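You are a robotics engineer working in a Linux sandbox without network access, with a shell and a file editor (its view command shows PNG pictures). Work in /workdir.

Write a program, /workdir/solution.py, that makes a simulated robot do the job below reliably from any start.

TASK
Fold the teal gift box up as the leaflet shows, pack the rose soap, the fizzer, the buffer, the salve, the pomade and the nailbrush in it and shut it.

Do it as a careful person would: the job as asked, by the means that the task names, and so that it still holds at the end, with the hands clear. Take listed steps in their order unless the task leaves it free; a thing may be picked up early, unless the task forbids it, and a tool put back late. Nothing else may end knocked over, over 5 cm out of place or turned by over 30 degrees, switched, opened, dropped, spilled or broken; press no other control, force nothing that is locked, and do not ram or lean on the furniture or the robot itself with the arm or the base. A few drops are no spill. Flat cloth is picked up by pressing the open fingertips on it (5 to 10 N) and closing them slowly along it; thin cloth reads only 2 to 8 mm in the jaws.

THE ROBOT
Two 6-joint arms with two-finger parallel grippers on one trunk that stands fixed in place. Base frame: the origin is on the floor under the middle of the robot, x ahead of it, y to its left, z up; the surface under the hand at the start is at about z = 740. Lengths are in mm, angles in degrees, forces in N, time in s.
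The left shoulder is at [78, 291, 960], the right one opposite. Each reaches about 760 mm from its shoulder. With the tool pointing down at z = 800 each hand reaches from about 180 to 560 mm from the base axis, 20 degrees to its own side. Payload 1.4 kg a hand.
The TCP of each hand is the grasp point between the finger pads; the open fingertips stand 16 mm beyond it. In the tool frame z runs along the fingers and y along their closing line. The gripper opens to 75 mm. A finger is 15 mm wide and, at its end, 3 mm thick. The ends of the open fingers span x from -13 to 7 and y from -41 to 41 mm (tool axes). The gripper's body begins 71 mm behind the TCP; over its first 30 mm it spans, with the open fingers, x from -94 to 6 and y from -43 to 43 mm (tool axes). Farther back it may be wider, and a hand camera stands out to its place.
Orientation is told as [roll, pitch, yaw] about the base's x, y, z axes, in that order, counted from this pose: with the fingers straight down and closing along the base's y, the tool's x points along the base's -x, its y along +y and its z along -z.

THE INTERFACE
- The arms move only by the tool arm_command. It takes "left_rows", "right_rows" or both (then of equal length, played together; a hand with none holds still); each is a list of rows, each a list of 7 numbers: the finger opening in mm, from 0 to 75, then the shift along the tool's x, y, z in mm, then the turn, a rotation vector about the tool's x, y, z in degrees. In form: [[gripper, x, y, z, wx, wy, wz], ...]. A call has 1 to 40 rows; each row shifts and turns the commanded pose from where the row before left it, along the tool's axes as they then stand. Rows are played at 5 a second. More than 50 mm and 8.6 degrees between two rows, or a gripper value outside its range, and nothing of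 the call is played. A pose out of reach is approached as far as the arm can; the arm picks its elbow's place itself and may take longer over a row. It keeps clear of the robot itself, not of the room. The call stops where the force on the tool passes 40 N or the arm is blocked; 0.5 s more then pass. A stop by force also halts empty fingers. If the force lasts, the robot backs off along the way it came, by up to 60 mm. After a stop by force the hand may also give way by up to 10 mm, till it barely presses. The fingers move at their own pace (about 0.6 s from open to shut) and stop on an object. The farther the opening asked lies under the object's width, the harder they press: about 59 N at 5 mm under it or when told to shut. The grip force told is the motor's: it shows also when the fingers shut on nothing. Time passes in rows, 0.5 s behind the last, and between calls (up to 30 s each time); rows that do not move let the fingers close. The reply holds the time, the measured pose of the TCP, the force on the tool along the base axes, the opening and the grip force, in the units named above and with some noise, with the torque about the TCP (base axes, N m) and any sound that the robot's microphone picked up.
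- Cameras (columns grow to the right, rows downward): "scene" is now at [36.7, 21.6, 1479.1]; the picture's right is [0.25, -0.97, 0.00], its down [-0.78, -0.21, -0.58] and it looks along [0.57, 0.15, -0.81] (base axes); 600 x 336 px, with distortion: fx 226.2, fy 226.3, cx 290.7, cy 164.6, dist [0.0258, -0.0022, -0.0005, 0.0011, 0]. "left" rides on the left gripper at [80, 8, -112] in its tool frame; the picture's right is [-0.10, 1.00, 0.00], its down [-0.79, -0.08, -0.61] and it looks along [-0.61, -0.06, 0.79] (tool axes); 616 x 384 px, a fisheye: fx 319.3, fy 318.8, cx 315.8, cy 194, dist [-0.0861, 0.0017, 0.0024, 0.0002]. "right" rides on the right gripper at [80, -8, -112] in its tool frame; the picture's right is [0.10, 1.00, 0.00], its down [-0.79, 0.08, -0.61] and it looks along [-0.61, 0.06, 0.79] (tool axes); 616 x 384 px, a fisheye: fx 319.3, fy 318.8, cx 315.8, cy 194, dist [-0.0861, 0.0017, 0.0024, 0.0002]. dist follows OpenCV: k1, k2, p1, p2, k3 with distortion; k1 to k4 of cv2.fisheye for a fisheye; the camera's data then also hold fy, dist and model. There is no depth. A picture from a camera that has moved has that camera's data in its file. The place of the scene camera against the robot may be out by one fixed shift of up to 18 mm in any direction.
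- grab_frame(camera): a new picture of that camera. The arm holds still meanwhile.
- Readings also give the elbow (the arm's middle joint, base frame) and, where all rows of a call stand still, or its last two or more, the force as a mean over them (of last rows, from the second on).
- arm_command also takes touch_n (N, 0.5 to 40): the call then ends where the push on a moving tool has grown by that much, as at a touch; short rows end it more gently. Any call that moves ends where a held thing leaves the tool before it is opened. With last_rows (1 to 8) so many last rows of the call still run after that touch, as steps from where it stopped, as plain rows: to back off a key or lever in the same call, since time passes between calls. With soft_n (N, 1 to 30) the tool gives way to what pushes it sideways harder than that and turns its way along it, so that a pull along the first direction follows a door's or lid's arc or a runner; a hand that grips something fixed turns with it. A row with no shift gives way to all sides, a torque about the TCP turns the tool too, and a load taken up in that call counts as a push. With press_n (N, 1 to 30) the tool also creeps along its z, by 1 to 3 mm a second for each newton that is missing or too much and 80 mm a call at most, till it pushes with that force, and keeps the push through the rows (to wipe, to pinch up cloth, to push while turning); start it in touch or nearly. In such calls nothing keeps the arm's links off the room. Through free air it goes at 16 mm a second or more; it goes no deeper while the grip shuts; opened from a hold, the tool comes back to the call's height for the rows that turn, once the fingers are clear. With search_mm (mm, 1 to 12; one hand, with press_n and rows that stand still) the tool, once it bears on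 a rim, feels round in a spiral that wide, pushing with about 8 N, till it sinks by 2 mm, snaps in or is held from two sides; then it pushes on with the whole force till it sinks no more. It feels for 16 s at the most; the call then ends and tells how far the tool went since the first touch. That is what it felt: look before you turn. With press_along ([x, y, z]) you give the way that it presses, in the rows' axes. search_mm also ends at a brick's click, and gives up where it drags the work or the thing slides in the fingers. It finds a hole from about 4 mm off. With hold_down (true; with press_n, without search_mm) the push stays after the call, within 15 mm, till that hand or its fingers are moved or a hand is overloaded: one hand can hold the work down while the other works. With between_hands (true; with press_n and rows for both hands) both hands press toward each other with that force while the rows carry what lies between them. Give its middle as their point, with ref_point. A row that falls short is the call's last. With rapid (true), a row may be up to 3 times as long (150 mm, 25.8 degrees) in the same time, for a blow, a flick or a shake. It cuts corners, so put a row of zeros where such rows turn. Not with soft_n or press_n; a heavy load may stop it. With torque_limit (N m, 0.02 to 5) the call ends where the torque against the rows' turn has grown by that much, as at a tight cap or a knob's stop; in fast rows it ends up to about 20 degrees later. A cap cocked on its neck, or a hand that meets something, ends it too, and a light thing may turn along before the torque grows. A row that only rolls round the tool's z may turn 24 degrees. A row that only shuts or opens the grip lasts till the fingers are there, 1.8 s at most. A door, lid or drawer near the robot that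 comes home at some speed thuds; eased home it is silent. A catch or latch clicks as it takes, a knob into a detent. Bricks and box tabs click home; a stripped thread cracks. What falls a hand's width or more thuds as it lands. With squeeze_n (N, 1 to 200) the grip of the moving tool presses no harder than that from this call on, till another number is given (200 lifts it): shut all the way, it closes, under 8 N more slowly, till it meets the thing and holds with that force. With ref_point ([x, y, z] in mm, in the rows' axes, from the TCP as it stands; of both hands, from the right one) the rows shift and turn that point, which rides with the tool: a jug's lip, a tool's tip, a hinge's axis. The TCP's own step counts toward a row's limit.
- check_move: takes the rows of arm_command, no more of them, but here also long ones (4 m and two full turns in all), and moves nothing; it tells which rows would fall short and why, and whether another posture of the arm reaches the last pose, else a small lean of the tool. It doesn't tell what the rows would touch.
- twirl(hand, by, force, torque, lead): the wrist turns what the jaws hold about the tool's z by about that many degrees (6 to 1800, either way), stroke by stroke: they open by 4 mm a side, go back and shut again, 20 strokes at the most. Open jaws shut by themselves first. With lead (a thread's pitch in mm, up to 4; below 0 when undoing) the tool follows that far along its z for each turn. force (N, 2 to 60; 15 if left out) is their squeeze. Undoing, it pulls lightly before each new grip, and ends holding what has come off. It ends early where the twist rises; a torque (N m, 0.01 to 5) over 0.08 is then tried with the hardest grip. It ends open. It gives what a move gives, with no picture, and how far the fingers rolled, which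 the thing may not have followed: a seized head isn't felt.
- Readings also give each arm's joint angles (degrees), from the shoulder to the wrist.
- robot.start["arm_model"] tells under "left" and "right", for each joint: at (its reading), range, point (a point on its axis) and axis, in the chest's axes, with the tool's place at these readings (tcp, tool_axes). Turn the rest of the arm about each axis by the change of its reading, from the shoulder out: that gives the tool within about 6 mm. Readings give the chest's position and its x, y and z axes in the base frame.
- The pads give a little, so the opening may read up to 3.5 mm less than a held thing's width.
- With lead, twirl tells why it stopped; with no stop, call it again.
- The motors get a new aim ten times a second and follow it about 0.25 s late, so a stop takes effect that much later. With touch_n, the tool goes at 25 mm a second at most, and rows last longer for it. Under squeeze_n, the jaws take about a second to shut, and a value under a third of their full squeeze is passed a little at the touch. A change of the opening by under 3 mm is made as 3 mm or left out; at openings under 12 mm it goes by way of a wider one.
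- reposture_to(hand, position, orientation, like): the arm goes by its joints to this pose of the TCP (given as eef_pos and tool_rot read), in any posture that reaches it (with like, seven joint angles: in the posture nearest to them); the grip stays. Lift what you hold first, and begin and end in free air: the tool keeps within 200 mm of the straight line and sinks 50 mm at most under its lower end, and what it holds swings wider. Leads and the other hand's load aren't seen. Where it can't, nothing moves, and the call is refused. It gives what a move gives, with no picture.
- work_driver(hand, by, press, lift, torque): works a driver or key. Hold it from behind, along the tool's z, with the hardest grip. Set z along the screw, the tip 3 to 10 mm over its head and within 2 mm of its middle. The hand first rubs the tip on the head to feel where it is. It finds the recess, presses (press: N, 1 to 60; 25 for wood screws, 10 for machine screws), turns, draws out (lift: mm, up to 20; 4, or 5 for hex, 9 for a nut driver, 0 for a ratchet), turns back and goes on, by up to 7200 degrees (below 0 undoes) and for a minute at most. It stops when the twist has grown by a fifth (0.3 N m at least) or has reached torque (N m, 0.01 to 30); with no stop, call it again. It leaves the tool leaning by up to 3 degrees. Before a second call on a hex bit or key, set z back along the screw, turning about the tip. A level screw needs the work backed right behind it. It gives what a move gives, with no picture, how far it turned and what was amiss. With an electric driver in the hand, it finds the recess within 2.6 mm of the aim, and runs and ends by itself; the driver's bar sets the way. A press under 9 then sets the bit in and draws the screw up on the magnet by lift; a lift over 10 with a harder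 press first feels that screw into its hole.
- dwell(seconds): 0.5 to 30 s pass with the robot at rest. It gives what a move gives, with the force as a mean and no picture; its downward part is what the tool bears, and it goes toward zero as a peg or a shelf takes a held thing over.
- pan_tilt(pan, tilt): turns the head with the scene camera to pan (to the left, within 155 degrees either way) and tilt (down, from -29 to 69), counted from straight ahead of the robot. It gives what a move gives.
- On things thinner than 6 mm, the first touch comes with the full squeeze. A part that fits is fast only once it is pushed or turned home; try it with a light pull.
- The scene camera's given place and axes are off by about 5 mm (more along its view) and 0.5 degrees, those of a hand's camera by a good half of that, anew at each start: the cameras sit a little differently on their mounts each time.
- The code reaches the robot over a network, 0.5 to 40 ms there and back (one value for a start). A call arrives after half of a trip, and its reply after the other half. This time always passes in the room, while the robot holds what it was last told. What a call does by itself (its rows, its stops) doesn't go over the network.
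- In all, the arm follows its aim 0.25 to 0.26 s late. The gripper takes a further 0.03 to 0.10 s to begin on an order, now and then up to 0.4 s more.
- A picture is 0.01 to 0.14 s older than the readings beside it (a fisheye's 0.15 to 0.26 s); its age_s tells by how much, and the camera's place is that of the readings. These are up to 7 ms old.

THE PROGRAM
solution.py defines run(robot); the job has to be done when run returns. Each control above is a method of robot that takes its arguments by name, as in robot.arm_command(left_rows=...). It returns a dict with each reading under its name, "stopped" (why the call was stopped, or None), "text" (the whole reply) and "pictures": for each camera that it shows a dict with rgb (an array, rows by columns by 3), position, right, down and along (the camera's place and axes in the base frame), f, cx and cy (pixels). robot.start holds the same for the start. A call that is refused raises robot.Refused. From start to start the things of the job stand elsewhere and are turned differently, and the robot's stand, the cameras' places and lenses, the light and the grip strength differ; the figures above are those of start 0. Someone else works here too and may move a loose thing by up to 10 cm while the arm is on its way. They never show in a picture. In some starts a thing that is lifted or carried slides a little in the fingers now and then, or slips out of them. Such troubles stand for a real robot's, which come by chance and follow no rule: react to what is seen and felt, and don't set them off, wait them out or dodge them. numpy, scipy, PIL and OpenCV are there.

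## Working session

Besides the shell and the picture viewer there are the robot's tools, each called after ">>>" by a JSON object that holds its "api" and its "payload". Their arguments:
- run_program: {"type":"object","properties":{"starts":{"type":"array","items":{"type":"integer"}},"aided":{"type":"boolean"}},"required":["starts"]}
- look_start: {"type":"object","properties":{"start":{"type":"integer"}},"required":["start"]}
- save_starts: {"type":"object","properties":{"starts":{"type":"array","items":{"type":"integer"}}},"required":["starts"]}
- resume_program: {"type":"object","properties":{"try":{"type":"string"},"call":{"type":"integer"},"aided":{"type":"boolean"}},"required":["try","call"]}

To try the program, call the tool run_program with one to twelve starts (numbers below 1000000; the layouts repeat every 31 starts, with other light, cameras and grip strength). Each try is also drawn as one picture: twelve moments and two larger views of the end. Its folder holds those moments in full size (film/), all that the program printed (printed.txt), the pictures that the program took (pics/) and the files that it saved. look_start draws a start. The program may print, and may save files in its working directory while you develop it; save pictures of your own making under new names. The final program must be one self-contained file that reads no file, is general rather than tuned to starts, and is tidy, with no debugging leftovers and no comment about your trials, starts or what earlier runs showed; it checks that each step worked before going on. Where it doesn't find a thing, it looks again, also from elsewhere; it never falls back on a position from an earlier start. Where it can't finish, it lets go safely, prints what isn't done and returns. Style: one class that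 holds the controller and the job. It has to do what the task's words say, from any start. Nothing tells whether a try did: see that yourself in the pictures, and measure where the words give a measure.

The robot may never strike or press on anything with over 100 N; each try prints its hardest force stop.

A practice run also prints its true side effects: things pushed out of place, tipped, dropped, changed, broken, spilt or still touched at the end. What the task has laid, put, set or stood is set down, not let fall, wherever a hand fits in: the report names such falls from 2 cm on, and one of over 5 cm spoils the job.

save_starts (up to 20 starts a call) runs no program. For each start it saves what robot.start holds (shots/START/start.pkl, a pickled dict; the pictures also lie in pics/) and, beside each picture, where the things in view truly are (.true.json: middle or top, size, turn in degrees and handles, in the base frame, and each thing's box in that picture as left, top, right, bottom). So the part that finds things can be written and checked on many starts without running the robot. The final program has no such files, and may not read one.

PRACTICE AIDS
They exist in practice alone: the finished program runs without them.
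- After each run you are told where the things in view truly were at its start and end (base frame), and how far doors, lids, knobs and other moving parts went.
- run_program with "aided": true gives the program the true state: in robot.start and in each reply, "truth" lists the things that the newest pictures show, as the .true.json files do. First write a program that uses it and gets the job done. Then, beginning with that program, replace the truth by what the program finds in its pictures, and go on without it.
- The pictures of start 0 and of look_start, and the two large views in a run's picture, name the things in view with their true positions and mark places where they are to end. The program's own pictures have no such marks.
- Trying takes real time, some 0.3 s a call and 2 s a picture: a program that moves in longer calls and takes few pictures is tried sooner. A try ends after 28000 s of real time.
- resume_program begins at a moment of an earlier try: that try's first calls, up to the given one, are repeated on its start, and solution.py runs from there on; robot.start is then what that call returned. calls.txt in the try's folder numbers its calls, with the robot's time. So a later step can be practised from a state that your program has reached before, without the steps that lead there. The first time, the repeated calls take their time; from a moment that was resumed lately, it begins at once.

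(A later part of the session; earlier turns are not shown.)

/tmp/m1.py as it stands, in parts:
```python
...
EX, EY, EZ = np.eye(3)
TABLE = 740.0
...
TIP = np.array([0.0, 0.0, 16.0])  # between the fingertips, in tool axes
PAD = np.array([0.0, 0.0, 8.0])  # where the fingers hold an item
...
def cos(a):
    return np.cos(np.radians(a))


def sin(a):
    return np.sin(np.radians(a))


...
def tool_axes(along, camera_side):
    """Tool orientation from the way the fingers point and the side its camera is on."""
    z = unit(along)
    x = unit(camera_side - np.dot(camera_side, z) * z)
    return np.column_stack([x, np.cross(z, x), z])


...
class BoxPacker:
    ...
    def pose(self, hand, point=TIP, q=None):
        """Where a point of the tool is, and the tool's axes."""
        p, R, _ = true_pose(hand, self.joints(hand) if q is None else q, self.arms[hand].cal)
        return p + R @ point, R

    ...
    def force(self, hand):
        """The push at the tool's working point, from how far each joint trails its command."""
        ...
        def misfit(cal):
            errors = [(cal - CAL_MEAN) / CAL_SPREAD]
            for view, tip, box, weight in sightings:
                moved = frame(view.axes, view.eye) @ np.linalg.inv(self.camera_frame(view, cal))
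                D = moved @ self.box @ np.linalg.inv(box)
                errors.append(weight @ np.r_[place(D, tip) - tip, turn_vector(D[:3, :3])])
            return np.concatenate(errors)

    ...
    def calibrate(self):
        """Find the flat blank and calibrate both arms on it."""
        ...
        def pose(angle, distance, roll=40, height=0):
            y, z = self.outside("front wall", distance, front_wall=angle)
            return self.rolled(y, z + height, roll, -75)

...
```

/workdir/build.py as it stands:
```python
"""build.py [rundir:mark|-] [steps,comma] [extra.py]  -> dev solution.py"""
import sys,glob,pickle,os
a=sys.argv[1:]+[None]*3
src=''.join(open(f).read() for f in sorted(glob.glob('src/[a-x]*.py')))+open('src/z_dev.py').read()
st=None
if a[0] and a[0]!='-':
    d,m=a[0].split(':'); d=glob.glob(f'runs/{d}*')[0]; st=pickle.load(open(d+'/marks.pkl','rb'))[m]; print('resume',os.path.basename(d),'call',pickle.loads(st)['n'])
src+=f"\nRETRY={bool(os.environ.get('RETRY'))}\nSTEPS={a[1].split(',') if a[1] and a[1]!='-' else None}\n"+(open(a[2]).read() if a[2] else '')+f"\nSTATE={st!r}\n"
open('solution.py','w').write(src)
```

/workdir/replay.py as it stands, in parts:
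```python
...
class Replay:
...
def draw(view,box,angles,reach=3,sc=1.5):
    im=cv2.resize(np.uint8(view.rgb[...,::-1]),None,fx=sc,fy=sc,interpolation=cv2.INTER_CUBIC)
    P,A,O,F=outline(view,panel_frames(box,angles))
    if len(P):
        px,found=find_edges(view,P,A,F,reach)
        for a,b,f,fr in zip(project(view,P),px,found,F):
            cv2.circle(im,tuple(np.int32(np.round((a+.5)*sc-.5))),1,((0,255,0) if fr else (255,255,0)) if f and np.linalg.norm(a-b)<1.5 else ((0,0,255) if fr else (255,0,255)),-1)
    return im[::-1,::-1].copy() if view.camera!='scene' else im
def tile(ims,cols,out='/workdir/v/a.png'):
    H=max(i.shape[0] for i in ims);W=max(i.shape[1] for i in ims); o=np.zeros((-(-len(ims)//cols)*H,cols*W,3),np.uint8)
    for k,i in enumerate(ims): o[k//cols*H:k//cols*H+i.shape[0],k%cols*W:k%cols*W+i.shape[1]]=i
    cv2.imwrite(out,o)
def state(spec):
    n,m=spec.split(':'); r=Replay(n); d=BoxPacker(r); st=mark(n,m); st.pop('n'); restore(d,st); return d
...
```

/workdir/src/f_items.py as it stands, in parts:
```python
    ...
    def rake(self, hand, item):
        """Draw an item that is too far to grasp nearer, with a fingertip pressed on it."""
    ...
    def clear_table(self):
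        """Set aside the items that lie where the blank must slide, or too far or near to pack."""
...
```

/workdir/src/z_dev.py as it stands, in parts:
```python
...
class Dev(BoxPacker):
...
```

>>> {"api": "run_program", "payload": {"starts": [31,9,25,13], "aided": true}}

```text
start 31: the program ran to its end; ended at 332 s after 178 calls; force stops 0; side effects: none; picture: runs/072_start31/film.png
truly, at the start (base frame, mm): teal gift box middle [359.0, 27.0, 741.0], turned -3.0 degrees; rose soap middle [613.0, -288.0, 750.0], turned -164.0 degrees; teal gift box inside top [359.0, 28.0, 743.0], turned -3.0 degrees; fizzer middle [375.0, -283.0, 750.0], turned 110.0 degrees; buffer middle [538.0, 491.0, 750.0], turned -153.0 degrees; salve middle [450.0, -396.0, 749.0], turned -7.0 degrees; pomade middle [365.0, 473.0, 749.0], turned -169.0 degrees; nailbrush middle [549.0, 362.0, 750.0], turned -120.0 degrees; teal gift box lid flap middle [375.0, 330.0, 741.0], turned to 0.0 degrees (shut 90.0, open 0.0); teal gift box left lid wing middle [260.0, 243.0, 741.0], turned to 0.0 degrees (shut 90.0, open 0.0); teal gift box lid middle [370.0, 234.0, 741.0], turned to 0.0 degrees (shut 90.0, open 0.0); teal gift box inner wall middle [351.0, -135.0, 741.0], turned to -0.0 degrees (shut 90.0, open 0.0); teal gift box wall top middle [352.0, -107.0, 741.0], turned to -0.0 degrees (shut 90.0, open 0.0); teal gift box left back ear middle [244.0, 139.0, 741.0], turned to 0.0 degrees (shut 90.0, open 0.0); teal gift box right lid wing middle [481.0, 231.0, 741.0], turned to 0.0 degrees (shut 90.0, open 0.0); teal gift box front wall middle [354.0, -79.0, 741.0], turned to -0.0 degrees (shut 90.0, open 0.0)
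truly, at the end (base frame, mm): teal gift box middle [359.0, 27.0, 741.0], turned -3.0 degrees; rose soap middle [530.0, -264.0, 750.0], turned -180.0 degrees; teal gift box inside top [359.0, 28.0, 743.0], turned -3.0 degrees; fizzer middle [375.0, -283.0, 750.0], turned 110.0 degrees; buffer middle [472.0, 396.0, 750.0], turned 179.0 degrees; salve middle [450.0, -396.0, 749.0], turned -7.0 degrees; pomade middle [365.0, 473.0, 749.0], turned -169.0 degrees; nailbrush middle [497.0, 477.0, 750.0], turned -150.0 degrees; teal gift box lid flap middle [375.0, 330.0, 741.0], turned to 0.0 degrees (shut 90.0, open 0.0); teal gift box left lid wing middle [260.0, 243.0, 741.0], turned to 0.0 degrees (shut 90.0, open 0.0); teal gift box lid middle [370.0, 234.0, 741.0], turned to 0.0 degrees (shut 90.0, open 0.0); teal gift box right lid wing middle [481.0, 231.0, 741.0], turned to 0.0 degrees (shut 90.0, open 0.0)
truly, parts that move: teal gift box lid flap turns from 90 (shut) to 0 (open) degrees: 0 at the start, 0 to 0 on the way, 0 at the end; teal gift box left lid wing turns from 90 (shut) to 0 (open) degrees: 0 at the start, 0 to 0 on the way, 0 at the end; teal gift box lid turns from 90 (shut) to 0 (open) degrees: 0 at the start, 0 to 0 on the way, 0 at the end; teal gift box inner wall turns from 90 (shut) to 0 (open) degrees: -0 at the start, -0 to -0 on the way, -0 at the end; teal gift box wall top turns from 90 (shut) to 0 (open) degrees: -0 at the start, -0 to -0 on the way, -0 at the end; teal gift box left back ear turns from 90 (shut) to 0 (open) degrees: 0 at the start, 0 to 0 on the way, 0 at the end; teal gift box right lid wing turns from 90 (shut) to 0 (open) degrees: 0 at the start, 0 to 0 on the way, 0 at the end; teal gift box front wall turns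 from 90 (shut) to 0 (open) degrees: -0 at the start, -0 to -0 on the way, -0 at the end
== calibrate from call 0 t=0
 found 8 [360.5  20.1 740. ] yaw-3.2 box=359,27,y-3,t0
 cal left True 12 1.10 [ 0.5  0.   0.4 -3.4  1.3 -0.1 -7.8 -7.6  2.8  0.  -1.1  0.   0.2  0.4  0.7 -0.1 -0.2 -0.2  2.3  1.2  3.4]
 found 50 [360.5  20.1 740. ] yaw-3.2 
 cal right True 12 4.56 [ -0.3   0.3   0.1  -3.5  -0.9   2.4 -13.8  -8.3   3.   -0.1  -1.4   0.1   0.1   0.4   0.7  -0.2   0.    0.1  -0.8  -2.7  -4.8]
 found 91 [360.5  20.1 740. ] yaw-3.2 
== clear_table from call 91 t=186
 items 95 edge222 ros-1-0/0 fiz-2+2/-4 sal-0-1 pom-0+1 buf+1+1/-7 nai-3-0/0
 [98 l 0.76 buf+3-1/1] z-1 p14 g24/24 f13 z+5 [118 l 0.69 buf+1+1/1]
 [125 l 0.77 nai+2-0/0] z-1 p14 g27/28 f10 z+3 [148 l 0.78 nai+2-1/-2]
 [155 r 0.70 ros-3-0/0] z-1 p26 g34/34 f8 z+5 [174 r 0.75 ros-3+1/0]
== end 178
last {'box': array([359.,  27.,  -3.,   0.])}

start 9: the program ran to its end; ended at 439 s after 227 calls; force stops 0; side effects: none; picture: runs/072_start9/film.png
truly, at the start (base frame, mm): teal gift box middle [508.0, -153.0, 741.0], turned -10.0 degrees; rose soap middle [376.0, -388.0, 750.0], turned -158.0 degrees; teal gift box inside top [509.0, -151.0, 743.0], turned -10.0 degrees; fizzer middle [592.0, -390.0, 750.0], turned -36.0 degrees; buffer middle [524.0, 260.0, 750.0], turned -82.0 degrees; salve middle [492.0, -395.0, 749.0], turned 113.0 degrees; pomade middle [770.0, 147.0, 749.0], turned 130.0 degrees; nailbrush middle [405.0, 222.0, 750.0], turned 69.0 degrees; teal gift box left back ear middle [408.0, -28.0, 741.0], turned to 0.0 degrees (shut 90.0, open 0.0); teal gift box left lid wing middle [436.0, 74.0, 741.0], turned to 0.0 degrees (shut 90.0, open 0.0); teal gift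 box left side middle [389.0, -132.0, 741.0], turned to 0.0 degrees (shut 90.0, open 0.0); teal gift box lid middle [544.0, 52.0, 741.0], turned to 0.0 degrees (shut 90.0, open 0.0); teal gift box back wall middle [527.0, -48.0, 741.0], turned to -0.0 degrees (shut 90.0, open 0.0); teal gift box left front ear middle [371.0, -237.0, 741.0], turned to -0.0 degrees (shut 90.0, open 0.0); teal gift box lid flap middle [561.0, 147.0, 741.0], turned to 0.0 degrees (shut 90.0, open 0.0); teal gift box inner wall middle [480.0, -312.0, 741.0], turned to 0.0 degrees (shut 90.0, open 0.0)
truly, at the end (base frame, mm): teal gift box middle [508.0, -153.0, 741.0], turned -10.0 degrees; rose soap middle [376.0, -388.0, 750.0], turned -158.0 degrees; teal gift box inside top [509.0, -151.0, 743.0], turned -10.0 degrees; fizzer middle [440.0, -447.0, 750.0], turned -30.0 degrees; buffer middle [428.0, 384.0, 750.0], turned 1.0 degrees; salve middle [492.0, -395.0, 749.0], turned 113.0 degrees; pomade middle [503.0, 455.0, 749.0], turned 130.0 degrees; nailbrush middle [521.0, 355.0, 750.0], turned 0.0 degrees; teal gift box left front ear middle [371.0, -237.0, 741.0], turned to -0.0 degrees (shut 90.0, open 0.0); teal gift box inner wall middle [480.0, -312.0, 741.0], turned to 0.0 degrees (shut 90.0, open 0.0); teal gift box wall top middle [485.0, -285.0, 741.0], turned to -0.0 degrees (shut 90.0, open 0.0); teal gift box front wall middle [490.0, -257.0, 741.0], turned to -0.0 degrees (shut 90.0, open 0.0)
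truly, parts that move: teal gift box left back ear turns from 90 (shut) to 0 (open) degrees: 0 at the start, 0 to 0 on the way, 0 at the end; teal gift box left lid wing turns from 90 (shut) to 0 (open) degrees: 0 at the start, 0 to 0 on the way, 0 at the end; teal gift box left side turns from 90 (shut) to 0 (open) degrees: 0 at the start, 0 to 0 on the way, 0 at the end; teal gift box lid turns from 90 (shut) to 0 (open) degrees: 0 at the start, 0 to 0 on the way, 0 at the end; teal gift box back wall turns from 90 (shut) to 0 (open) degrees: -0 at the start, -0 to -0 on the way, -0 at the end; teal gift box left front ear turns from 90 (shut) to 0 (open) degrees: -0 at the start, -0 to -0 on the way, -0 at the end; teal gift box lid flap turns from 90 (shut) to 0 (open) degrees: 0 at the start, 0 to 0 on the way, 0 at the end; teal gift box inner wall turns from 90 (shut) to 0 (open) degrees: 0 at the start, 0 to 0 on the way, 0 at the end
== calibrate from call 0 t=0
 found 8 [ 516.4 -155.2  740. ] yaw-10.2 box=508,-153,y-10,t0
 cal left True 12 1.06 [ 1.1 -0.5  1.2 -3.3  2.7  1.1 -0.2 -2.   1.  -0.3 -1.3  0.1  0.   0.4  0.6  0.3  0.  -0.1  2.2  0.2 -5.1]
 found 50 [ 516.5 -155.2  740. ] yaw-10.2 
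 cal right True 12 1.16 [-0.1 -0.7  0.7 -1.3  1.   1.2  3.4  2.1 -0.9 -0.2 -1.   0.1  0.   0.5  0.8  0.  -0.1 -0.1  1.9  0.2  0. ]
 found 91 [ 516.4 -155.2  740. ] yaw-10.2 
== clear_table from call 91 t=184
 items 95 edge340 ros-1+0/-2 fiz-0-0/-10 sal+1-0 pom+3+1 buf+3+1/2 nai-0-0/-1
 [98 l 0.79 nai-0-0/-1] z-0 p8 g28/28 f12 z+3 [118 l 0.77 nai+3-1/0]
 [125 l 0.70 buf+1-2/-2] z+0 p14 g24/24 f8 z+4 [143 l 0.71 buf+1+0/-1]
 [150 r 0.73 fiz+1+1/-2] z+3 p20 g36/36 f8 z+7 [174 r 0.72 fiz+1+1/0]
 RAKE pomade [781.1 145.3]
 [181 l 0.78 pom+4-4] z+1 RAKE pomade [714.7 161.5]
 [193 l 0.78 pom+2-3] z+0 [205 l 0.78 pom+3-2] z+1 p38 g41/42 f12 z+3 [223 l 0.62 pom+1-3]
== end 227
last {'box': array([ 508., -153.,  -10.,    0.])}

start 25: the program ran to its end; ended at 648 s after 310 calls; force stops 0; side effects: none; picture: runs/072_start25/film.png
truly, at the start (base frame, mm): teal gift box middle [446.0, 75.0, 741.0], turned 25.0 degrees; rose soap middle [371.0, -243.0, 750.0], turned 20.0 degrees; teal gift box inside top [445.0, 77.0, 743.0], turned 25.0 degrees; fizzer middle [424.0, -398.0, 750.0], turned 136.0 degrees; buffer middle [530.0, 355.0, 750.0], turned -126.0 degrees; salve middle [489.0, -169.0, 749.0], turned 91.0 degrees; pomade middle [577.0, 507.0, 749.0], turned -163.0 degrees; nailbrush middle [753.0, 376.0, 750.0], turned 85.0 degrees; teal gift box lid flap middle [316.0, 350.0, 741.0], turned to 0.0 degrees (shut 90.0, open 0.0); teal gift box right lid wing middle [456.0, 313.0, 741.0], turned to 0.0 degrees (shut 90.0, open 0.0); teal gift box lid middle [357.0, 263.0, 741.0], turned to -0.0 degrees (shut 90.0, open 0.0); teal gift box left lid wing middle [256.0, 218.0, 741.0], turned to 0.0 degrees (shut 90.0, open 0.0)
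truly, at the end (base frame, mm): teal gift box middle [446.0, 75.0, 741.0], turned 25.0 degrees; rose soap middle [528.0, -285.0, 750.0], turned 1.0 degrees; teal gift box inside top [445.0, 77.0, 743.0], turned 25.0 degrees; fizzer middle [424.0, -398.0, 750.0], turned 136.0 degrees; buffer middle [530.0, 355.0, 750.0], turned -126.0 degrees; salve middle [442.0, -286.0, 749.0], turned 62.0 degrees; pomade middle [480.0, 406.0, 749.0], turned -163.0 degrees; nailbrush middle [755.0, 375.0, 750.0], turned 87.0 degrees; teal gift box right back ear middle [510.0, 223.0, 741.0], turned to 0.0 degrees (shut 90.0, open 0.0); teal gift box right lid wing middle [456.0, 313.0, 741.0], turned to 0.0 degrees (shut 90.0, open 0.0); teal gift box right side middle [556.0, 127.0, 741.0], turned to 0.0 degrees (shut 90.0, open 0.0); leaflet middle [808.0, 100.0, 873.0], turned -81.0 degrees; teal gift box lid middle [357.0, 263.0, 741.0], turned to -0.0 degrees (shut 90.0, open 0.0); teal gift box back wall middle [401.0, 171.0, 741.0], turned to -0.0 degrees (shut 90.0, open 0.0); teal gift box right front ear middle [601.0, 30.0, 741.0], turned to -0.0 degrees (shut 90.0, open 0.0); teal gift box lid flap middle [316.0, 350.0, 741.0], turned to 0.0 degrees (shut 90.0, open 0.0)
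truly, parts that move: teal gift box lid flap turns from 90 (shut) to 0 (open) degrees: 0 at the start, 0 to 0 on the way, 0 at the end; teal gift box right lid wing turns from 90 (shut) to 0 (open) degrees: 0 at the start, 0 to 0 on the way, 0 at the end; teal gift box lid turns from 90 (shut) to 0 (open) degrees: -0 at the start, -0 to -0 on the way, -0 at the end; teal gift box left lid wing turns from 90 (shut) to 0 (open) degrees: 0 at the start, 0 to 0 on the way, 0 at the end; teal gift box back wall turns from 90 (shut) to 0 (open) degrees: -0 at the start, -0 to -0 on the way, -0 at the end; teal gift box left back ear turns from 90 (shut) to 0 (open) degrees: 0 at the start, 0 to 0 on the way, 0 at the end; teal gift box left side turns from 90 (shut) to 0 (open) degrees: 0 at the start, 0 to 0 on the way, 0 at the end; teal gift box right back ear turns from 90 (shut) to 0 (open) degrees: 0 at the start, 0 to 0 on the way, 0 at the end
== calibrate from call 0 t=0
 found 8 [453.   88.6 740. ] yaw25.2 box=446,75,y25,t0
 cal left True 12 1.13 [-0.   0.3 -0.2 -0.3 -0.5 -0.3  6.2 15.   0.4  0.  -1.1  0.   0.1  0.6  0.7  0.1  0.4  0.2  2.2 -0.2  0.1]
 found 49 [453.   88.5 740. ] yaw25.2 
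 cal right True 12 1.11 [-0.4 -0.9  1.4  0.3 -1.5 -2.4  9.3 15.5 -5.6  0.  -1.5  0.1 -0.1  0.4  1.1  0.  -0.  -0.  -1.9  1.5  3.7]
 found 90 [453.   88.5 740. ] yaw25.2 
== clear_table from call 90 t=186
 items 94 edge287 ros-2+1/0 fiz-2+1/14 sal+1+0 pom+3+2 buf+1+1/2 nai-1-2/3
 [97 r 0.68 ros-3+2/0] z-3 p8 g34/34 f11 z-1 [118 r 0.72 ros-0+2/-1]
 [125 r 0.61 sal+0+3] z-2 p8 g35/36 f14 z-1 [143 r 0.58 sal-0+2]
 [150 l 0.78 pom+1-2] z-0 p20 g41/42 f15 z+4 [169 l 0.76 pom+1-1]
 RAKE nailbrush [760.  387.9]
 [176 l 0.76 nai-0-4/-1] z+0 RAKE nailbrush [759.5 387.5]
 [188 l 0.76 nai-1-2/-1] z+0 RAKE nailbrush [759.5 388. ]
 [200 l 0.76 nai+0-3/-2] z-0 RAKE nailbrush [759.5 387.2]
 [212 l 0.76 nai+0-2/-2] z+0 RAKE nailbrush [759.5 387.1]
 [224 l 0.77 nai+0-2/-2] z+0 RAKE nailbrush [760.  387.6]
 [239 l 0.76 nai+1-3/-2] z+1 RAKE nailbrush [760. 387.]
 [252 l 0.76 nai-0-3/-2] z+2 RAKE nailbrush [760.  387.2]
 [265 l 0.75 nai-0-2/-2] z+0 RAKE nailbrush [761.  387.7]
 [277 l 0.76 nai+1-3/-2] z+1 RAKE nailbrush [761.  387.7]
 [289 l 0.76 nai-0-3/-2] z+0 RAKE nailbrush [761.  387.6]
 [304 l 0.76 nai+1-3/-3] z+0FAILED 310 RuntimeError('the table cannot be cleared') [('clear_table', 1712)]
last {'box': array([446.,  75.,  25.,   0.])}

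start 13: the program ran to its end; ended at 429 s after 208 calls; force stops 0; side effects: none; picture: runs/072_start13/film.png
truly, at the start (base frame, mm): teal gift box middle [403.0, -71.0, 741.0], turned -1.0 degrees; rose soap middle [397.0, -323.0, 750.0], turned -7.0 degrees; teal gift box inside top [403.0, -70.0, 743.0], turned -1.0 degrees; fizzer middle [476.0, -370.0, 750.0], turned 78.0 degrees; buffer middle [215.0, 158.0, 750.0], turned 158.0 degrees; salve middle [366.0, -457.0, 749.0], turned 74.0 degrees; pomade middle [260.0, 259.0, 749.0], turned 91.0 degrees; nailbrush middle [687.0, 195.0, 750.0], turned 118.0 degrees; teal gift box left front ear middle [280.0, -177.0, 741.0], turned to -0.0 degrees (shut 90.0, open 0.0); teal gift box wall top middle [401.0, -206.0, 741.0], turned to -0.0 degrees (shut 90.0, open 0.0); teal gift box inner wall middle [401.0, -233.0, 741.0], turned to -0.0 degrees (shut 90.0, open 0.0); teal gift box front wall middle [402.0, -178.0, 741.0], turned to -0.0 degrees (shut 90.0, open 0.0); teal gift box left side middle [282.0, -70.0, 741.0], turned to 0.0 degrees (shut 90.0, open 0.0); teal gift box left back ear middle [283.0, 36.0, 741.0], turned to 0.0 degrees (shut 90.0, open 0.0); teal gift box left lid wing middle [295.0, 140.0, 741.0], turned to 0.0 degrees (shut 90.0, open 0.0); teal gift box right front ear middle [523.0, -180.0, 741.0], turned to -0.0 degrees (shut 90.0, open 0.0)
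truly, at the end (base frame, mm): teal gift box middle [403.0, -71.0, 741.0], turned -1.0 degrees; rose soap middle [397.0, -323.0, 750.0], turned -7.0 degrees; teal gift box inside top [403.0, -70.0, 743.0], turned -1.0 degrees; fizzer middle [476.0, -370.0, 750.0], turned 78.0 degrees; buffer middle [527.0, 315.0, 750.0], turned 90.0 degrees; salve middle [366.0, -457.0, 749.0], turned 74.0 degrees; pomade middle [456.0, 366.0, 749.0], turned -179.0 degrees; nailbrush middle [363.0, 380.0, 750.0], turned -90.0 degrees; teal gift box lid flap middle [407.0, 232.0, 741.0], turned to 0.0 degrees (shut 90.0, open 0.0); teal gift box inner wall middle [401.0, -233.0, 741.0], turned to -0.0 degrees (shut 90.0, open 0.0); teal gift box left front ear middle [280.0, -177.0, 741.0], turned to -0.0 degrees (shut 90.0, open 0.0); teal gift box wall top middle [401.0, -206.0, 741.0], turned to -0.0 degrees (shut 90.0, open 0.0); teal gift box left lid wing middle [295.0, 140.0, 741.0], turned to 0.0 degrees (shut 90.0, open 0.0)
truly, parts that move: teal gift box left front ear turns from 90 (shut) to 0 (open) degrees: -0 at the start, -0 to -0 on the way, -0 at the end; teal gift box wall top turns from 90 (shut) to 0 (open) degrees: -0 at the start, -0 to -0 on the way, -0 at the end; teal gift box inner wall turns from 90 (shut) to 0 (open) degrees: -0 at the start, -0 to -0 on the way, -0 at the end; teal gift box front wall turns from 90 (shut) to 0 (open) degrees: -0 at the start, -0 to -0 on the way, -0 at the end; teal gift box left side turns from 90 (shut) to 0 (open) degrees: 0 at the start, 0 to 0 on the way, 0 at the end; teal gift box left back ear turns from 90 (shut) to 0 (open) degrees: 0 at the start, 0 to 0 on the way, 0 at the end; teal gift box left lid wing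 turns from 90 (shut) to 0 (open) degrees: 0 at the start, 0 to 0 on the way, 0 at the end; teal gift box right front ear turns from 90 (shut) to 0 (open) degrees: -0 at the start, -0 to -0 on the way, -0 at the end
== calibrate from call 0 t=0
 found 8 [403.6 -63.4 740. ] yaw-0.8 box=403,-71,y-1,t0
 cal left True 12 1.64 [-0.1  0.5 -0.4  2.6 -0.2  2.8 12.2 11.1 -1.3 -0.3 -1.1  0.   0.1  0.6  0.9 -0.1  0.2  0.1  1.3 -0.1 -2.1]
 found 50 [403.6 -63.4 740. ] yaw-0.8 
 cal right True 12 1.03 [-0.  -0.1 -0.1 -2.1  0.1 -2.2 -9.8 10.7  0.7 -0.1 -1.3  0.1  0.   0.6  0.7  0.1  0.3  0.2 -0.1 -2.4  3.2]
 found 92 [403.6 -63.4 740. ] yaw-0.8 
== clear_table from call 92 t=216
 items 102 edge212 ros-0+1/3 fiz+2+2/12 sal+2-0 pom+1+2 buf+16-28/-66 nai-1+0/-2
 [106 l 0.58 buf+2-0/-2] [109 l 0.52 buf+2+1/2] z+0 p-34 g24/24 f12 z+4 [128 l 0.65 buf+0+0/2]
 [135 l 0.75 pom+1-0] z+0 p-16 g41/42 f11 z+4 [158 l 0.65 pom-1+1]
 [165 l 0.66 nai+1-2/6] RAKE nailbrush [688.7 200.9]
 [168 l 0.77 nai+0-1/-2] z-2 [182 l 0.72 nai-3+4/-1] z-1 p32 g27/28 f11 z+0 [204 l 0.70 nai+1-6/-2]
== end 208
last {'box': array([403., -71.,  -1.,   0.])}
```

```bash
cd /workdir
cat > t14.py <<'E'
exec(open('/workdir/replay.py').read())
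d=state('072_start25:174'); r=d.robot
ims=[]
for n,k,a,o in r.log:
    if 174<=n<=184:
        d.reading=o
        if k=='grab_frame': ims.append(np.uint8(o['pictures'][a['camera']]['rgb'])[...,::-1].copy()); continue
        T={t['name']:t for t in o.get('truth',[])}.get('nailbrush',{})
        p,R=d.pose('left'); print(n,k,p,R[:,2],o['left_force'],T.get('centre'),T.get('tilt'))
ims=ims[:1]
r=Replay('072_start31')
ims+=[np.uint8(o['pictures'][a['camera']]['rgb'])[::-1,::-1,::-1].copy() for n,k,a,o in r.log if k=='grab_frame' and n==125]
tile([cv2.resize(i[60:330,180:440],None,fx=2,fy=2,interpolation=cv2.INTER_CUBIC) for i in ims],2)
E
python3 t14.py; cat /tmp/m1.txt | grep -v '^calls' | cut -c1-330
```

```text
174 arm_command [739.  384.7 823.4] [ 0.7  0.1 -0.7] [-12.0, -1.2, 1.6] [753.0, 376.0, 750.0] 0
175 dwell [740.4 383.4 824.8] [ 0.7  0.1 -0.7] [-3.6, -0.5, 1.3] [753.0, 376.0, 750.0] 0
177 arm_command [755.2 383.8 786.3] [ 0.7  0.1 -0.7] [-6.0, 0.1, 2.3] [753.0, 376.0, 750.0] 0
178 arm_command [755.9 384.3 761.4] [ 0.7  0.1 -0.7] [-12.3, -2.6, 5.4] [753.0, 376.0, 750.0] 0
179 arm_command [755.7 384.8 763.7] [ 0.7  0.1 -0.7] [13.8, 2.3, -2.6] [753.0, 375.0, 750.0] 0
180 arm_command [672.3 375.7 742.1] [ 0.7  0.1 -0.7] [1.4, -0.9, 1.3] [753.0, 375.0, 750.0] 0
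181 arm_command [683.7 377.  814.9] [ 0.7  0.1 -0.7] [-3.0, -2.2, -1.8] [753.0, 375.0, 750.0] 0
182 arm_command [268.8 515.5 992.5] [ 0.1  0.1 -1. ] [3.8, 2.3, 0.8] [753.0, 375.0, 750.0] 0
183 pan_tilt [268.6 515.2 992.6] [ 0.1  0.1 -1. ] [3.0, 2.5, 1.1] [753.0, 375.0, 750.0] 0
184 dwell [268.6 515.2 992.6] [ 0.1  0.1 -1. ] [2.2, 1.5, 2.0] [753.0, 375.0, 750.0] 0
-- 2 
-- 3 call 87 {'left xmax': 686} ['go_above:1600', 'fetch:1642', 'set_aside:1694']
call 88 {'left xmax': 685} ['go_above:1600', 'fetch:1647', 'set_aside:1694']
-- 4 
-- 5 
-- 6 # RAKE buf z-4 z-4 p38 g0/24 f0# buf l [653 396] > [510 430] p38  r20/20 z-4
-- 7 
-- 8 call 94 {'left xmax': 641} ['grip:735', 'take:1617', 'take:1813']
call 95 {'left xmax': 640} ['take:1620', 'take:1813', 'fetch:1648']
-- 9 # RAKE pom z-4# RAKE pom z-4 z-4 p38 g0/42 f0# pom l [662 170] > [510 420] p38  r20/20 z-4
-- 10 
-- 11 
-- 12 # RAKE fiz z-4 z-4 p32 g0/36 f0# fiz r [ 625 -421] > [ 530 -350] p32  r20/20 z-4
-- 13 # RAKE nai z-4 z-4 p38 g0/28 f0# nai l [632 204] > [370 380] p38  r20/20 z-4
-- 14 call 78 {'left xmax': 668} ['grip:735', 'take:1617', 'take:1813']
call 79 {'left xmax': 666} ['take:1620', 'take:1813', 'fetch:1648']
-- 15 
-- 16 
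-- 17 # RAKE pom z-4 z-4 p38 g0/42 f0# pom l [695 249] > [360 370] p38  r20/19 z-4
-- 18 call 105 {'left xmax': 685} ['go_above:1600', 'fetch:1642', 'set_aside:1694']
call 106 {'left xmax': 684} ['go_above:1600', 'fetch:1647', 'set_aside:1694']
-- 19 
-- 20 call 74 {'left xmax': 623} ['grip:735', 'take:1613', 'take:1813']
call 75 {'left xmax': 628} ['touch_down:1604', 'touch_down:1809', 'take:1614']
-- 21 
-- 22 
-- 23 
-- 24 
-- 25 # RAKE nai z-4 z-4 p38 g0/60 f0# nai l [698 370] > [410 460] p38 X r14/20 z-4
-- 26 
-- 27 # RAKE pom z-4 z-4 p38 g0/42 f0# pom l [648  94] > [360 370] p38  r20/19 z-4
call 70 {'left xmax': 687} ['go_above:1600', 'rake:1666', 'set_aside:1698']
call 71 {'left xmax': 699} ['touch_down:1604', 'touch_down:1809', 'rake:1669']
-- 28 
-- 29 
-- 30 
```

View /workdir/v/a.png

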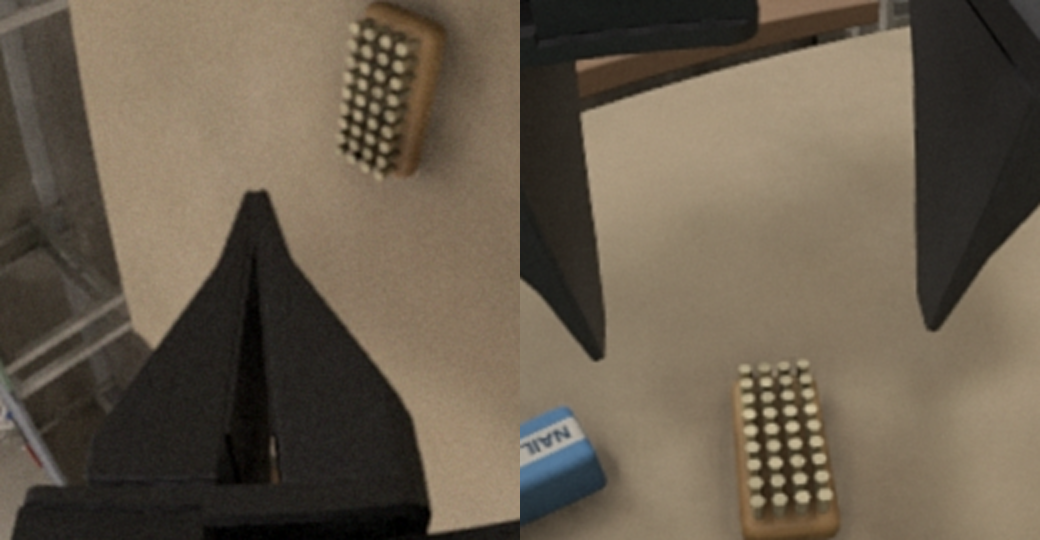

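```bash
cd /workdir && cat > sub.py <<'E'
def sub(p,a,b,n=1):
    p='/workdir/'+p; s=open(p).read(); assert a in s,(p,a); open(p,'w').write(s.replace(a,b,n))
def between(p,a,b,new):
    p='/workdir/'+p; s=open(p).read(); i=s.index(a); j=s.index(b,i+1) if b else len(s); open(p,'w').write(s[:i]+new+s[j:])
E
python3 - <<'E'
from sub import *
between('src/f_items.py','            for pitch, way in product(range(30, 70, 4)','            if best.room <= 0','''            for pitch, way, beyond in product(range(30, 70, 4), (1, -1), (-4, 2, 8)):
                R = tool_axes(out * sin(pitch) - EZ * cos(pitch), way * np.cross(EZ, out))
                p = [*item.spot, TABLE + 22] + beyond * out - R @ (TIP - PAD)
                posture = self.posture(hand, item, p, R, 0.0)
                postures.append(((posture.room > 0, posture.room + 2 * beyond), posture))
            best = max(postures, key=lambda entry: entry[0])[1]
''')
E
cat > e6.py <<'E'
QUIET=1.5
def exp(d):
    i=d.items[-1]; m=d.move
    def move(h,*a,**k):
        if k.get('step')==5.0 and 'push' in k:
            p0=d.pose(h,PAD,d.arms[h].goal)[0]
            for t in (0,.1,.2,.4,1):
                m(h,p0+(a[0]-p0)*t,**k); T=d.robot.things['nailbrush']; print('\n',d.pose(h)[0],d.force(h),T['centre'],T['tilt'],end='')
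        else: m(h,*a,**k)
    d.move=move; d.rake('left',i); del d.move
    d.clear_table()
E
python3 build.py 072_start25:174 exp e6.py
```

```text
resume 072_start25 call 174
```

>>> {"api": "resume_program", "payload": {"try": "072_start25", "call": 174, "aided": true}}

```text
start 25: the program ran to its end; ended at 342 s after 1 calls; force stops 0; side effects: none; picture: runs/073_start25/film.png
truly, at the start (base frame, mm): teal gift box middle [446.0, 75.0, 741.0], turned 25.0 degrees; rose soap middle [371.0, -243.0, 750.0], turned 20.0 degrees; teal gift box inside top [445.0, 77.0, 743.0], turned 25.0 degrees; fizzer middle [424.0, -398.0, 750.0], turned 136.0 degrees; buffer middle [530.0, 355.0, 750.0], turned -126.0 degrees; salve middle [489.0, -169.0, 749.0], turned 91.0 degrees; pomade middle [577.0, 507.0, 749.0], turned -163.0 degrees; nailbrush middle [753.0, 376.0, 750.0], turned 85.0 degrees; teal gift box lid flap middle [316.0, 350.0, 741.0], turned to 0.0 degrees (shut 90.0, open 0.0); teal gift box right lid wing middle [456.0, 313.0, 741.0], turned to 0.0 degrees (shut 90.0, open 0.0); teal gift box lid middle [357.0, 263.0, 741.0], turned to -0.0 degrees (shut 90.0, open 0.0); teal gift box left lid wing middle [256.0, 218.0, 741.0], turned to 0.0 degrees (shut 90.0, open 0.0)
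truly, at the end (base frame, mm): teal gift box middle [446.0, 75.0, 741.0], turned 25.0 degrees; rose soap middle [528.0, -285.0, 750.0], turned 1.0 degrees; teal gift box inside top [445.0, 77.0, 743.0], turned 25.0 degrees; fizzer middle [424.0, -398.0, 750.0], turned 136.0 degrees; buffer middle [530.0, 355.0, 750.0], turned -126.0 degrees; salve middle [442.0, -286.0, 749.0], turned 62.0 degrees; pomade middle [480.0, 406.0, 749.0], turned -163.0 degrees; nailbrush middle [753.0, 376.0, 750.0], turned 85.0 degrees; leaflet middle [808.0, 100.0, 873.0], turned -81.0 degrees; teal gift box right back ear middle [510.0, 223.0, 741.0], turned to 0.0 degrees (shut 90.0, open 0.0); teal gift box right lid wing middle [456.0, 313.0, 741.0], turned to 0.0 degrees (shut 90.0, open 0.0); teal gift box right side middle [556.0, 127.0, 741.0], turned to 0.0 degrees (shut 90.0, open 0.0); teal gift box right front ear middle [601.0, 30.0, 741.0], turned to -0.0 degrees (shut 90.0, open 0.0); teal gift box back wall middle [401.0, 171.0, 741.0], turned to -0.0 degrees (shut 90.0, open 0.0); teal gift box lid middle [357.0, 263.0, 741.0], turned to -0.0 degrees (shut 90.0, open 0.0); teal gift box lid flap middle [316.0, 350.0, 741.0], turned to 0.0 degrees (shut 90.0, open 0.0)
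truly, parts that move: teal gift box lid flap turns from 90 (shut) to 0 (open) degrees: 0 at the start, 0 to 0 on the way, 0 at the end; teal gift box right lid wing turns from 90 (shut) to 0 (open) degrees: 0 at the start, 0 to 0 on the way, 0 at the end; teal gift box lid turns from 90 (shut) to 0 (open) degrees: -0 at the start, -0 to -0 on the way, -0 at the end; teal gift box left lid wing turns from 90 (shut) to 0 (open) degrees: 0 at the start, 0 to 0 on the way, 0 at the end; teal gift box back wall turns from 90 (shut) to 0 (open) degrees: -0 at the start, -0 to -0 on the way, -0 at the end; teal gift box left back ear turns from 90 (shut) to 0 (open) degrees: 0 at the start, 0 to 0 on the way, 0 at the end; teal gift box left side turns from 90 (shut) to 0 (open) degrees: 0 at the start, 0 to 0 on the way, 0 at the end; teal gift box right back ear turns from 90 (shut) to 0 (open) degrees: 0 at the start, 0 to 0 on the way, 0 at the end
== exp from call 174 t=340
 RAKE nailbrush [760.  387.9]
FAILED 175 AttributeError("Can't get local object 'exp.<locals>.move'") [('exp', 1857), ('rake', 1821), ('rake', 1668), ('inspect', 1805), ('keep', 1828)]
last {'box': array([446.,  75.,  25.,   0.])}
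```

```bash
cd /workdir && cat > e6.py <<'E'
QUIET=1.5
def exp(d):
    i=d.items[-1]; m=d.move
    def move(d,h,*a,**k):
        if k.get('step')==5.0 and 'push' in k:
            p0=d.pose(h,PAD,d.arms[h].goal)[0]
            for t in (0,.1,.2,.4,1):
                m(h,p0+(a[0]-p0)*t,**k); T=d.robot.things['nailbrush']; print('\n',d.pose(h)[0],d.force(h),T['centre'],T['tilt'],end='')
        else: m(h,*a,**k)
    Dev.move=move; d.rake('left',i); del Dev.move
    d.clear_table()
E
python3 build.py 072_start25:174 exp e6.py
```

```text
resume 072_start25 call 174
```

>>> {"api": "resume_program", "payload": {"try": "072_start25", "call": 174, "aided": true}}

```text
start 25: the program ran to its end; ended at 412 s after 44 calls; force stops 0; side effects: none; picture: runs/074_start25/film.png
truly, at the start (base frame, mm): teal gift box middle [446.0, 75.0, 741.0], turned 25.0 degrees; rose soap middle [371.0, -243.0, 750.0], turned 20.0 degrees; teal gift box inside top [445.0, 77.0, 743.0], turned 25.0 degrees; fizzer middle [424.0, -398.0, 750.0], turned 136.0 degrees; buffer middle [530.0, 355.0, 750.0], turned -126.0 degrees; salve middle [489.0, -169.0, 749.0], turned 91.0 degrees; pomade middle [577.0, 507.0, 749.0], turned -163.0 degrees; nailbrush middle [753.0, 376.0, 750.0], turned 85.0 degrees; teal gift box lid flap middle [316.0, 350.0, 741.0], turned to 0.0 degrees (shut 90.0, open 0.0); teal gift box right lid wing middle [456.0, 313.0, 741.0], turned to 0.0 degrees (shut 90.0, open 0.0); teal gift box lid middle [357.0, 263.0, 741.0], turned to -0.0 degrees (shut 90.0, open 0.0); teal gift box left lid wing middle [256.0, 218.0, 741.0], turned to 0.0 degrees (shut 90.0, open 0.0)
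truly, at the end (base frame, mm): teal gift box middle [446.0, 75.0, 741.0], turned 25.0 degrees; rose soap middle [528.0, -285.0, 750.0], turned 1.0 degrees; teal gift box inside top [445.0, 77.0, 743.0], turned 25.0 degrees; fizzer middle [424.0, -398.0, 750.0], turned 136.0 degrees; buffer middle [530.0, 355.0, 750.0], turned -126.0 degrees; salve middle [442.0, -286.0, 749.0], turned 62.0 degrees; pomade middle [480.0, 406.0, 749.0], turned -163.0 degrees; nailbrush middle [417.0, 452.0, 750.0], turned 60.0 degrees; teal gift box lid flap middle [316.0, 350.0, 741.0], turned to 0.0 degrees (shut 90.0, open 0.0); teal gift box lid middle [357.0, 263.0, 741.0], turned to -0.0 degrees (shut 90.0, open 0.0); teal gift box right lid wing middle [456.0, 313.0, 741.0], turned to 0.0 degrees (shut 90.0, open 0.0); teal gift box left lid wing middle [256.0, 218.0, 741.0], turned to 0.0 degrees (shut 90.0, open 0.0); teal gift box back wall middle [401.0, 171.0, 741.0], turned to -0.0 degrees (shut 90.0, open 0.0)
truly, parts that move: teal gift box lid flap turns from 90 (shut) to 0 (open) degrees: 0 at the start, 0 to 0 on the way, 0 at the end; teal gift box right lid wing turns from 90 (shut) to 0 (open) degrees: 0 at the start, 0 to 0 on the way, 0 at the end; teal gift box lid turns from 90 (shut) to 0 (open) degrees: -0 at the start, -0 to -0 on the way, -0 at the end; teal gift box left lid wing turns from 90 (shut) to 0 (open) degrees: 0 at the start, 0 to 0 on the way, 0 at the end; teal gift box right back ear turns from 90 (shut) to 0 (open) degrees: 0 at the start, 0 to 0 on the way, 0 at the end; teal gift box right side turns from 90 (shut) to 0 (open) degrees: 0 at the start, 0 to 0 on the way, 0 at the end; teal gift box right front ear turns from 90 (shut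) to 0 (open) degrees: -0 at the start, -0 to -0 on the way, -0 at the end; teal gift box back wall turns from 90 (shut) to 0 (open) degrees: -0 at the start, -0 to -0 on the way, -0 at the end
== exp from call 174 t=340
 RAKE nailbrush [760.  387.9]
 [177 l 0.76 nai+1-3/-1] z+0
 [769.7 388.1 763.3] [-4.  -0.4 -3.6] [753.0, 375.0, 750.0] 0
 [762.1 387.3 763.4] [-2.3 -0.4 -3.7] [745.0, 374.0, 750.0] 0
 [756.1 387.2 763.8] [-2.6 -0.4 -3.3] [739.0, 373.0, 750.0] 0
 [742.9 386.  763.6] [-4.1 -0.2 -2.1] [726.0, 370.0, 750.0] 0
 [702.1 380.4 764.5] [-4.7 -0.  -1.7] [687.0, 364.0, 750.0] 0 [193 l 0.66 nai-2-3/7] z+0 p38 g59/60 f10 z+2 [214 l 0.66 nai-0+2/8]
== end 218
last {'box': array([446.,  75.,  25.,   0.])}
```

```bash
cd /workdir; cat > rc.py <<'E'
"""rc.py run: redo the calibration offline"""
exec(open('/workdir/replay.py').read())
r=Replay(sys.argv[1]); ims=[]; Q=[]
class B(BoxPacker):
    def play(s,**k):
        for a in s.arms.values(): a.queue=[]
    def park(s,*h): pass
    def add_swing(s,*h,**k): pass
    def snap(s,c):
        r.i=next(i for i in range(r.i,len(r.log)) if r.log[i][2].get('camera')==c); i=r.i; v=super().snap(c)
        if c!='scene':
            J=[np.array(r.log[k][3][c+'_joint angles']) for k in (i-2,i-1)]
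            Q.append((r.log[i][0],v.joints,np.delete(J[1]-J[0],2)))
        return v
    def calibrate_arm(s,h):
        ims.clear(); Q.clear(); F.clear(); ok=super().calibrate_arm(h); m=s.misfit[21:].reshape(-1,6); print(h,ok,np.linalg.norm(m,axis=1),s.arms[h].cal)
        if h==(sys.argv+['right'])[2]:
            tile(ims,4)
            for q,e,f in zip(Q,m,F): print(q[0],q[1].round(),q[2],e,f)
        return ok
f0=fit_box; F=[]
def fit_box(view,*a):
    f=f0(view,*a)
    if view.fisheye: F.append('%.2f/%d'%(f.quality,f.support)); ims.append(draw(view,f.box,f.angles,sc=.55))
    return f
B(r).calibrate()
E
python3 rc.py 072_start31; python3 rc.py 071_start30
```

```text
left True [3.2 2.8 2.7 1.5 3.4 1.4 2.  3.3 4.4 2.5 3.7 1.7] [ 0.5  0.   0.4 -3.4  1.3 -0.1 -7.8 -7.6  2.8  0.  -1.1  0.   0.2  0.4  0.7 -0.1 -0.2 -0.2  2.3  1.2  3.4]
right True [ 5.7  2.1  1.8  2.5  2.1  4.7  2.1  5.7  2.2  1.4 16.9  4.1] [ -0.3   0.3   0.1  -3.5  -0.9   2.4 -13.8  -8.3   3.   -0.1  -1.4   0.1   0.1   0.4   0.7  -0.2   0.    0.1  -0.8  -2.7  -4.8]
53 [31. 56. 57. 80. 54. 78.] [0. 0. 0. 0. 0. 0.] [ 2.4 -4.4  0.3  2.6 -1.2 -0.3] 0.98/114
56 [ 46.  10. 136.   7.  92. 113.] [ 0.   0.  -0.1  0.   0.   0. ] [ 0.7 -1.6  0.1 -0.2 -0.8  0.9] 0.98/76
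59 [ 58.  25.  94.  58. 103. 113.] [0. 0. 0. 0. 0. 0.] [-1.1 -0.4 -0.1  0.6 -1.1  0.4] 1.00/92
62 [22. 35. 97. 43. 70. 98.] [0. 0. 0. 0. 0. 0.] [-0.9  0.6  0.5 -1.1  1.7  0.8] 0.98/60
65 [ 55.  42.  72.  68. 112.  23.] [ 0.   0.   0.   0.  -0.1  0. ] [ 0.1  1.1  0.4  0.4 -1.  -1.5] 0.99/114
68 [ 24.  18. 120.  32.  60.  19.] [-0.1  0.   0.   0.1  0.   0. ] [-1.4  0.5 -0.9 -1.9  0.2  3.9] 0.98/122
71 [ 53.  17. 121.  28. 117.  -1.] [0. 0. 0. 0. 0. 0.] [ 0.4  1.5 -0.7 -0.3 -0.3 -1.2] 0.98/110
74 [ 45.  56.  60.  60.  61. -17.] [ 0.  -0.1  0.   0.   0.1  0. ] [-4.2 -0.9  2.3  0.4 -1.4  2.6] 1.00/81
77 [ 48.  18. 130.  -5.  92. -74.] [ 0.   0.   0.   0.1  0.1 -0.2] [0.7 0.6 0.8 0.8 1.5 0.3] 1.00/89
80 [ 55.  38.  88.  51. 110. -80.] [0. 0. 0. 0. 0. 0.] [ 0.1  0.5  0.2 -0.5  1.  -0.7] 0.99/104
83 [ 51.  70.  31.  79.  83. -92.] [-0.1  0.  -0.1  0.   0.1  0. ] [13.8 -5.5 -5.5  1.3  2.1 -5.1] 0.95/99
86 [  26.   30.   91.   54.   69. -107.] [0. 0. 0. 0. 0. 0.] [-0.6  2.3  0.1 -1.   0.6  3.2] 0.98/124
left True [3.2 4.5 2.  1.6 3.  2.8 3.2 2.7 2.4 1.6 3.6] [ -0.2   0.3   0.1  -1.6  -0.1  -1.6  -1.1 -10.1   2.    0.1  -1.1   0.1   0.    0.6   0.5  -0.1  -0.2  -0.2   2.9  -0.4  -2.3]
right True [ 1.9  4.2  2.8  2.5  5.4  3.4  5.5  3.8  4.4  3.5 11.5  2.5] [  0.9  -0.6   0.8   6.9   0.3   0.8  37.2 -13.   -5.2   0.9  -0.5   0.1   0.    0.2   0.9   0.1  -0.1  -0.1  -0.8  -1.4  -1.1]
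58 [38. 44. 75. 76. 59. 58.] [0. 0. 0. 0. 0. 0.] [-1.  -0.1  0.2  1.3 -0.2 -0.9] 0.87/96
61 [ 45.  25. 110.  40.  76. 113.] [ 0.   0.   0.   0.  -0.1  0. ] [ 1.9 -3.5  1.   0.2  0.7 -0.6] 0.94/81
64 [ 52.  18. 119.  46. 123. 106.] [0. 0. 0. 0. 0. 0.] [-0.1  0.1 -1.4 -2.3 -0.3 -0.8] 0.97/64
67 [ 11.   4. 145.  22.  68.  60.] [0.  0.1 0.  0.  0.  0. ] [ 2.   0.7 -1.  -0.8  0.1  0.2] 0.98/76
70 [ 40.  52.  66.  75. 103.  58.] [0. 0. 0. 0. 0. 0.] [-4.9 -0.2 -0.4  1.5 -1.  -1.4] 0.96/54
73 [ 26.  25. 108.  32.  97.  30.] [0.  0.  0.1 0.  0.  0. ] [-0.3  0.7 -0.7 -2.6 -1.  -1.5] 0.96/47
76 [ 58.  32.  99.  41.  71. -31.] [0.1 0.  0.  0.  0.  0. ] [ 4.2 -2.8  1.9  0.3  1.1  1. ] 0.94/62
79 [ 33.  -1. 145.  19.  65. -41.] [0. 0. 0. 0. 0. 0.] [-1.1  0.8  1.2  1.7  2.7  0.9] 0.83/75
82 [ 59.  50.  71.  75. 117. -44.] [0. 0. 0. 0. 0. 0.] [ 4.   0.9 -0.4 -0.8 -1.4  0.1] 0.94/88
85 [  37.   -5.  145.   21.   99. -100.] [0.  0.1 0.  0.  0.  0. ] [-2.5  1.6  0.3  0.2  1.4  1.2] 0.99/100
88 [  18.   45.   80.   79.   57. -107.] [0. 0. 0. 0. 0. 0.] [-10.9   0.6  -0.1  -1.2  -3.1   1.5] 0.99/116
91 [  -0.    9.  126.   39.   59. -112.] [ 0.  -0.2  0.1 -0.1  0.   0. ] [ 1.8 -1.2  0.6 -0.4 -0.9  0.8] 0.99/126
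```

```bash
cd /workdir && cat > t15.py <<'E'
exec(open('/workdir/rc.py').read().replace('B(r).calibrate()','').replace('sc=.55','sc=1.1').replace('tile(ims,4)','K.append(ims[10])').replace('print(','(lambda *a:0)('))
K=[]
for n in ('072_start31','071_start30'):
    r=Replay(n); B(r).calibrate()
tile(K,2)
E
python3 t15.py 072_start31
```

```text
(no output)
```

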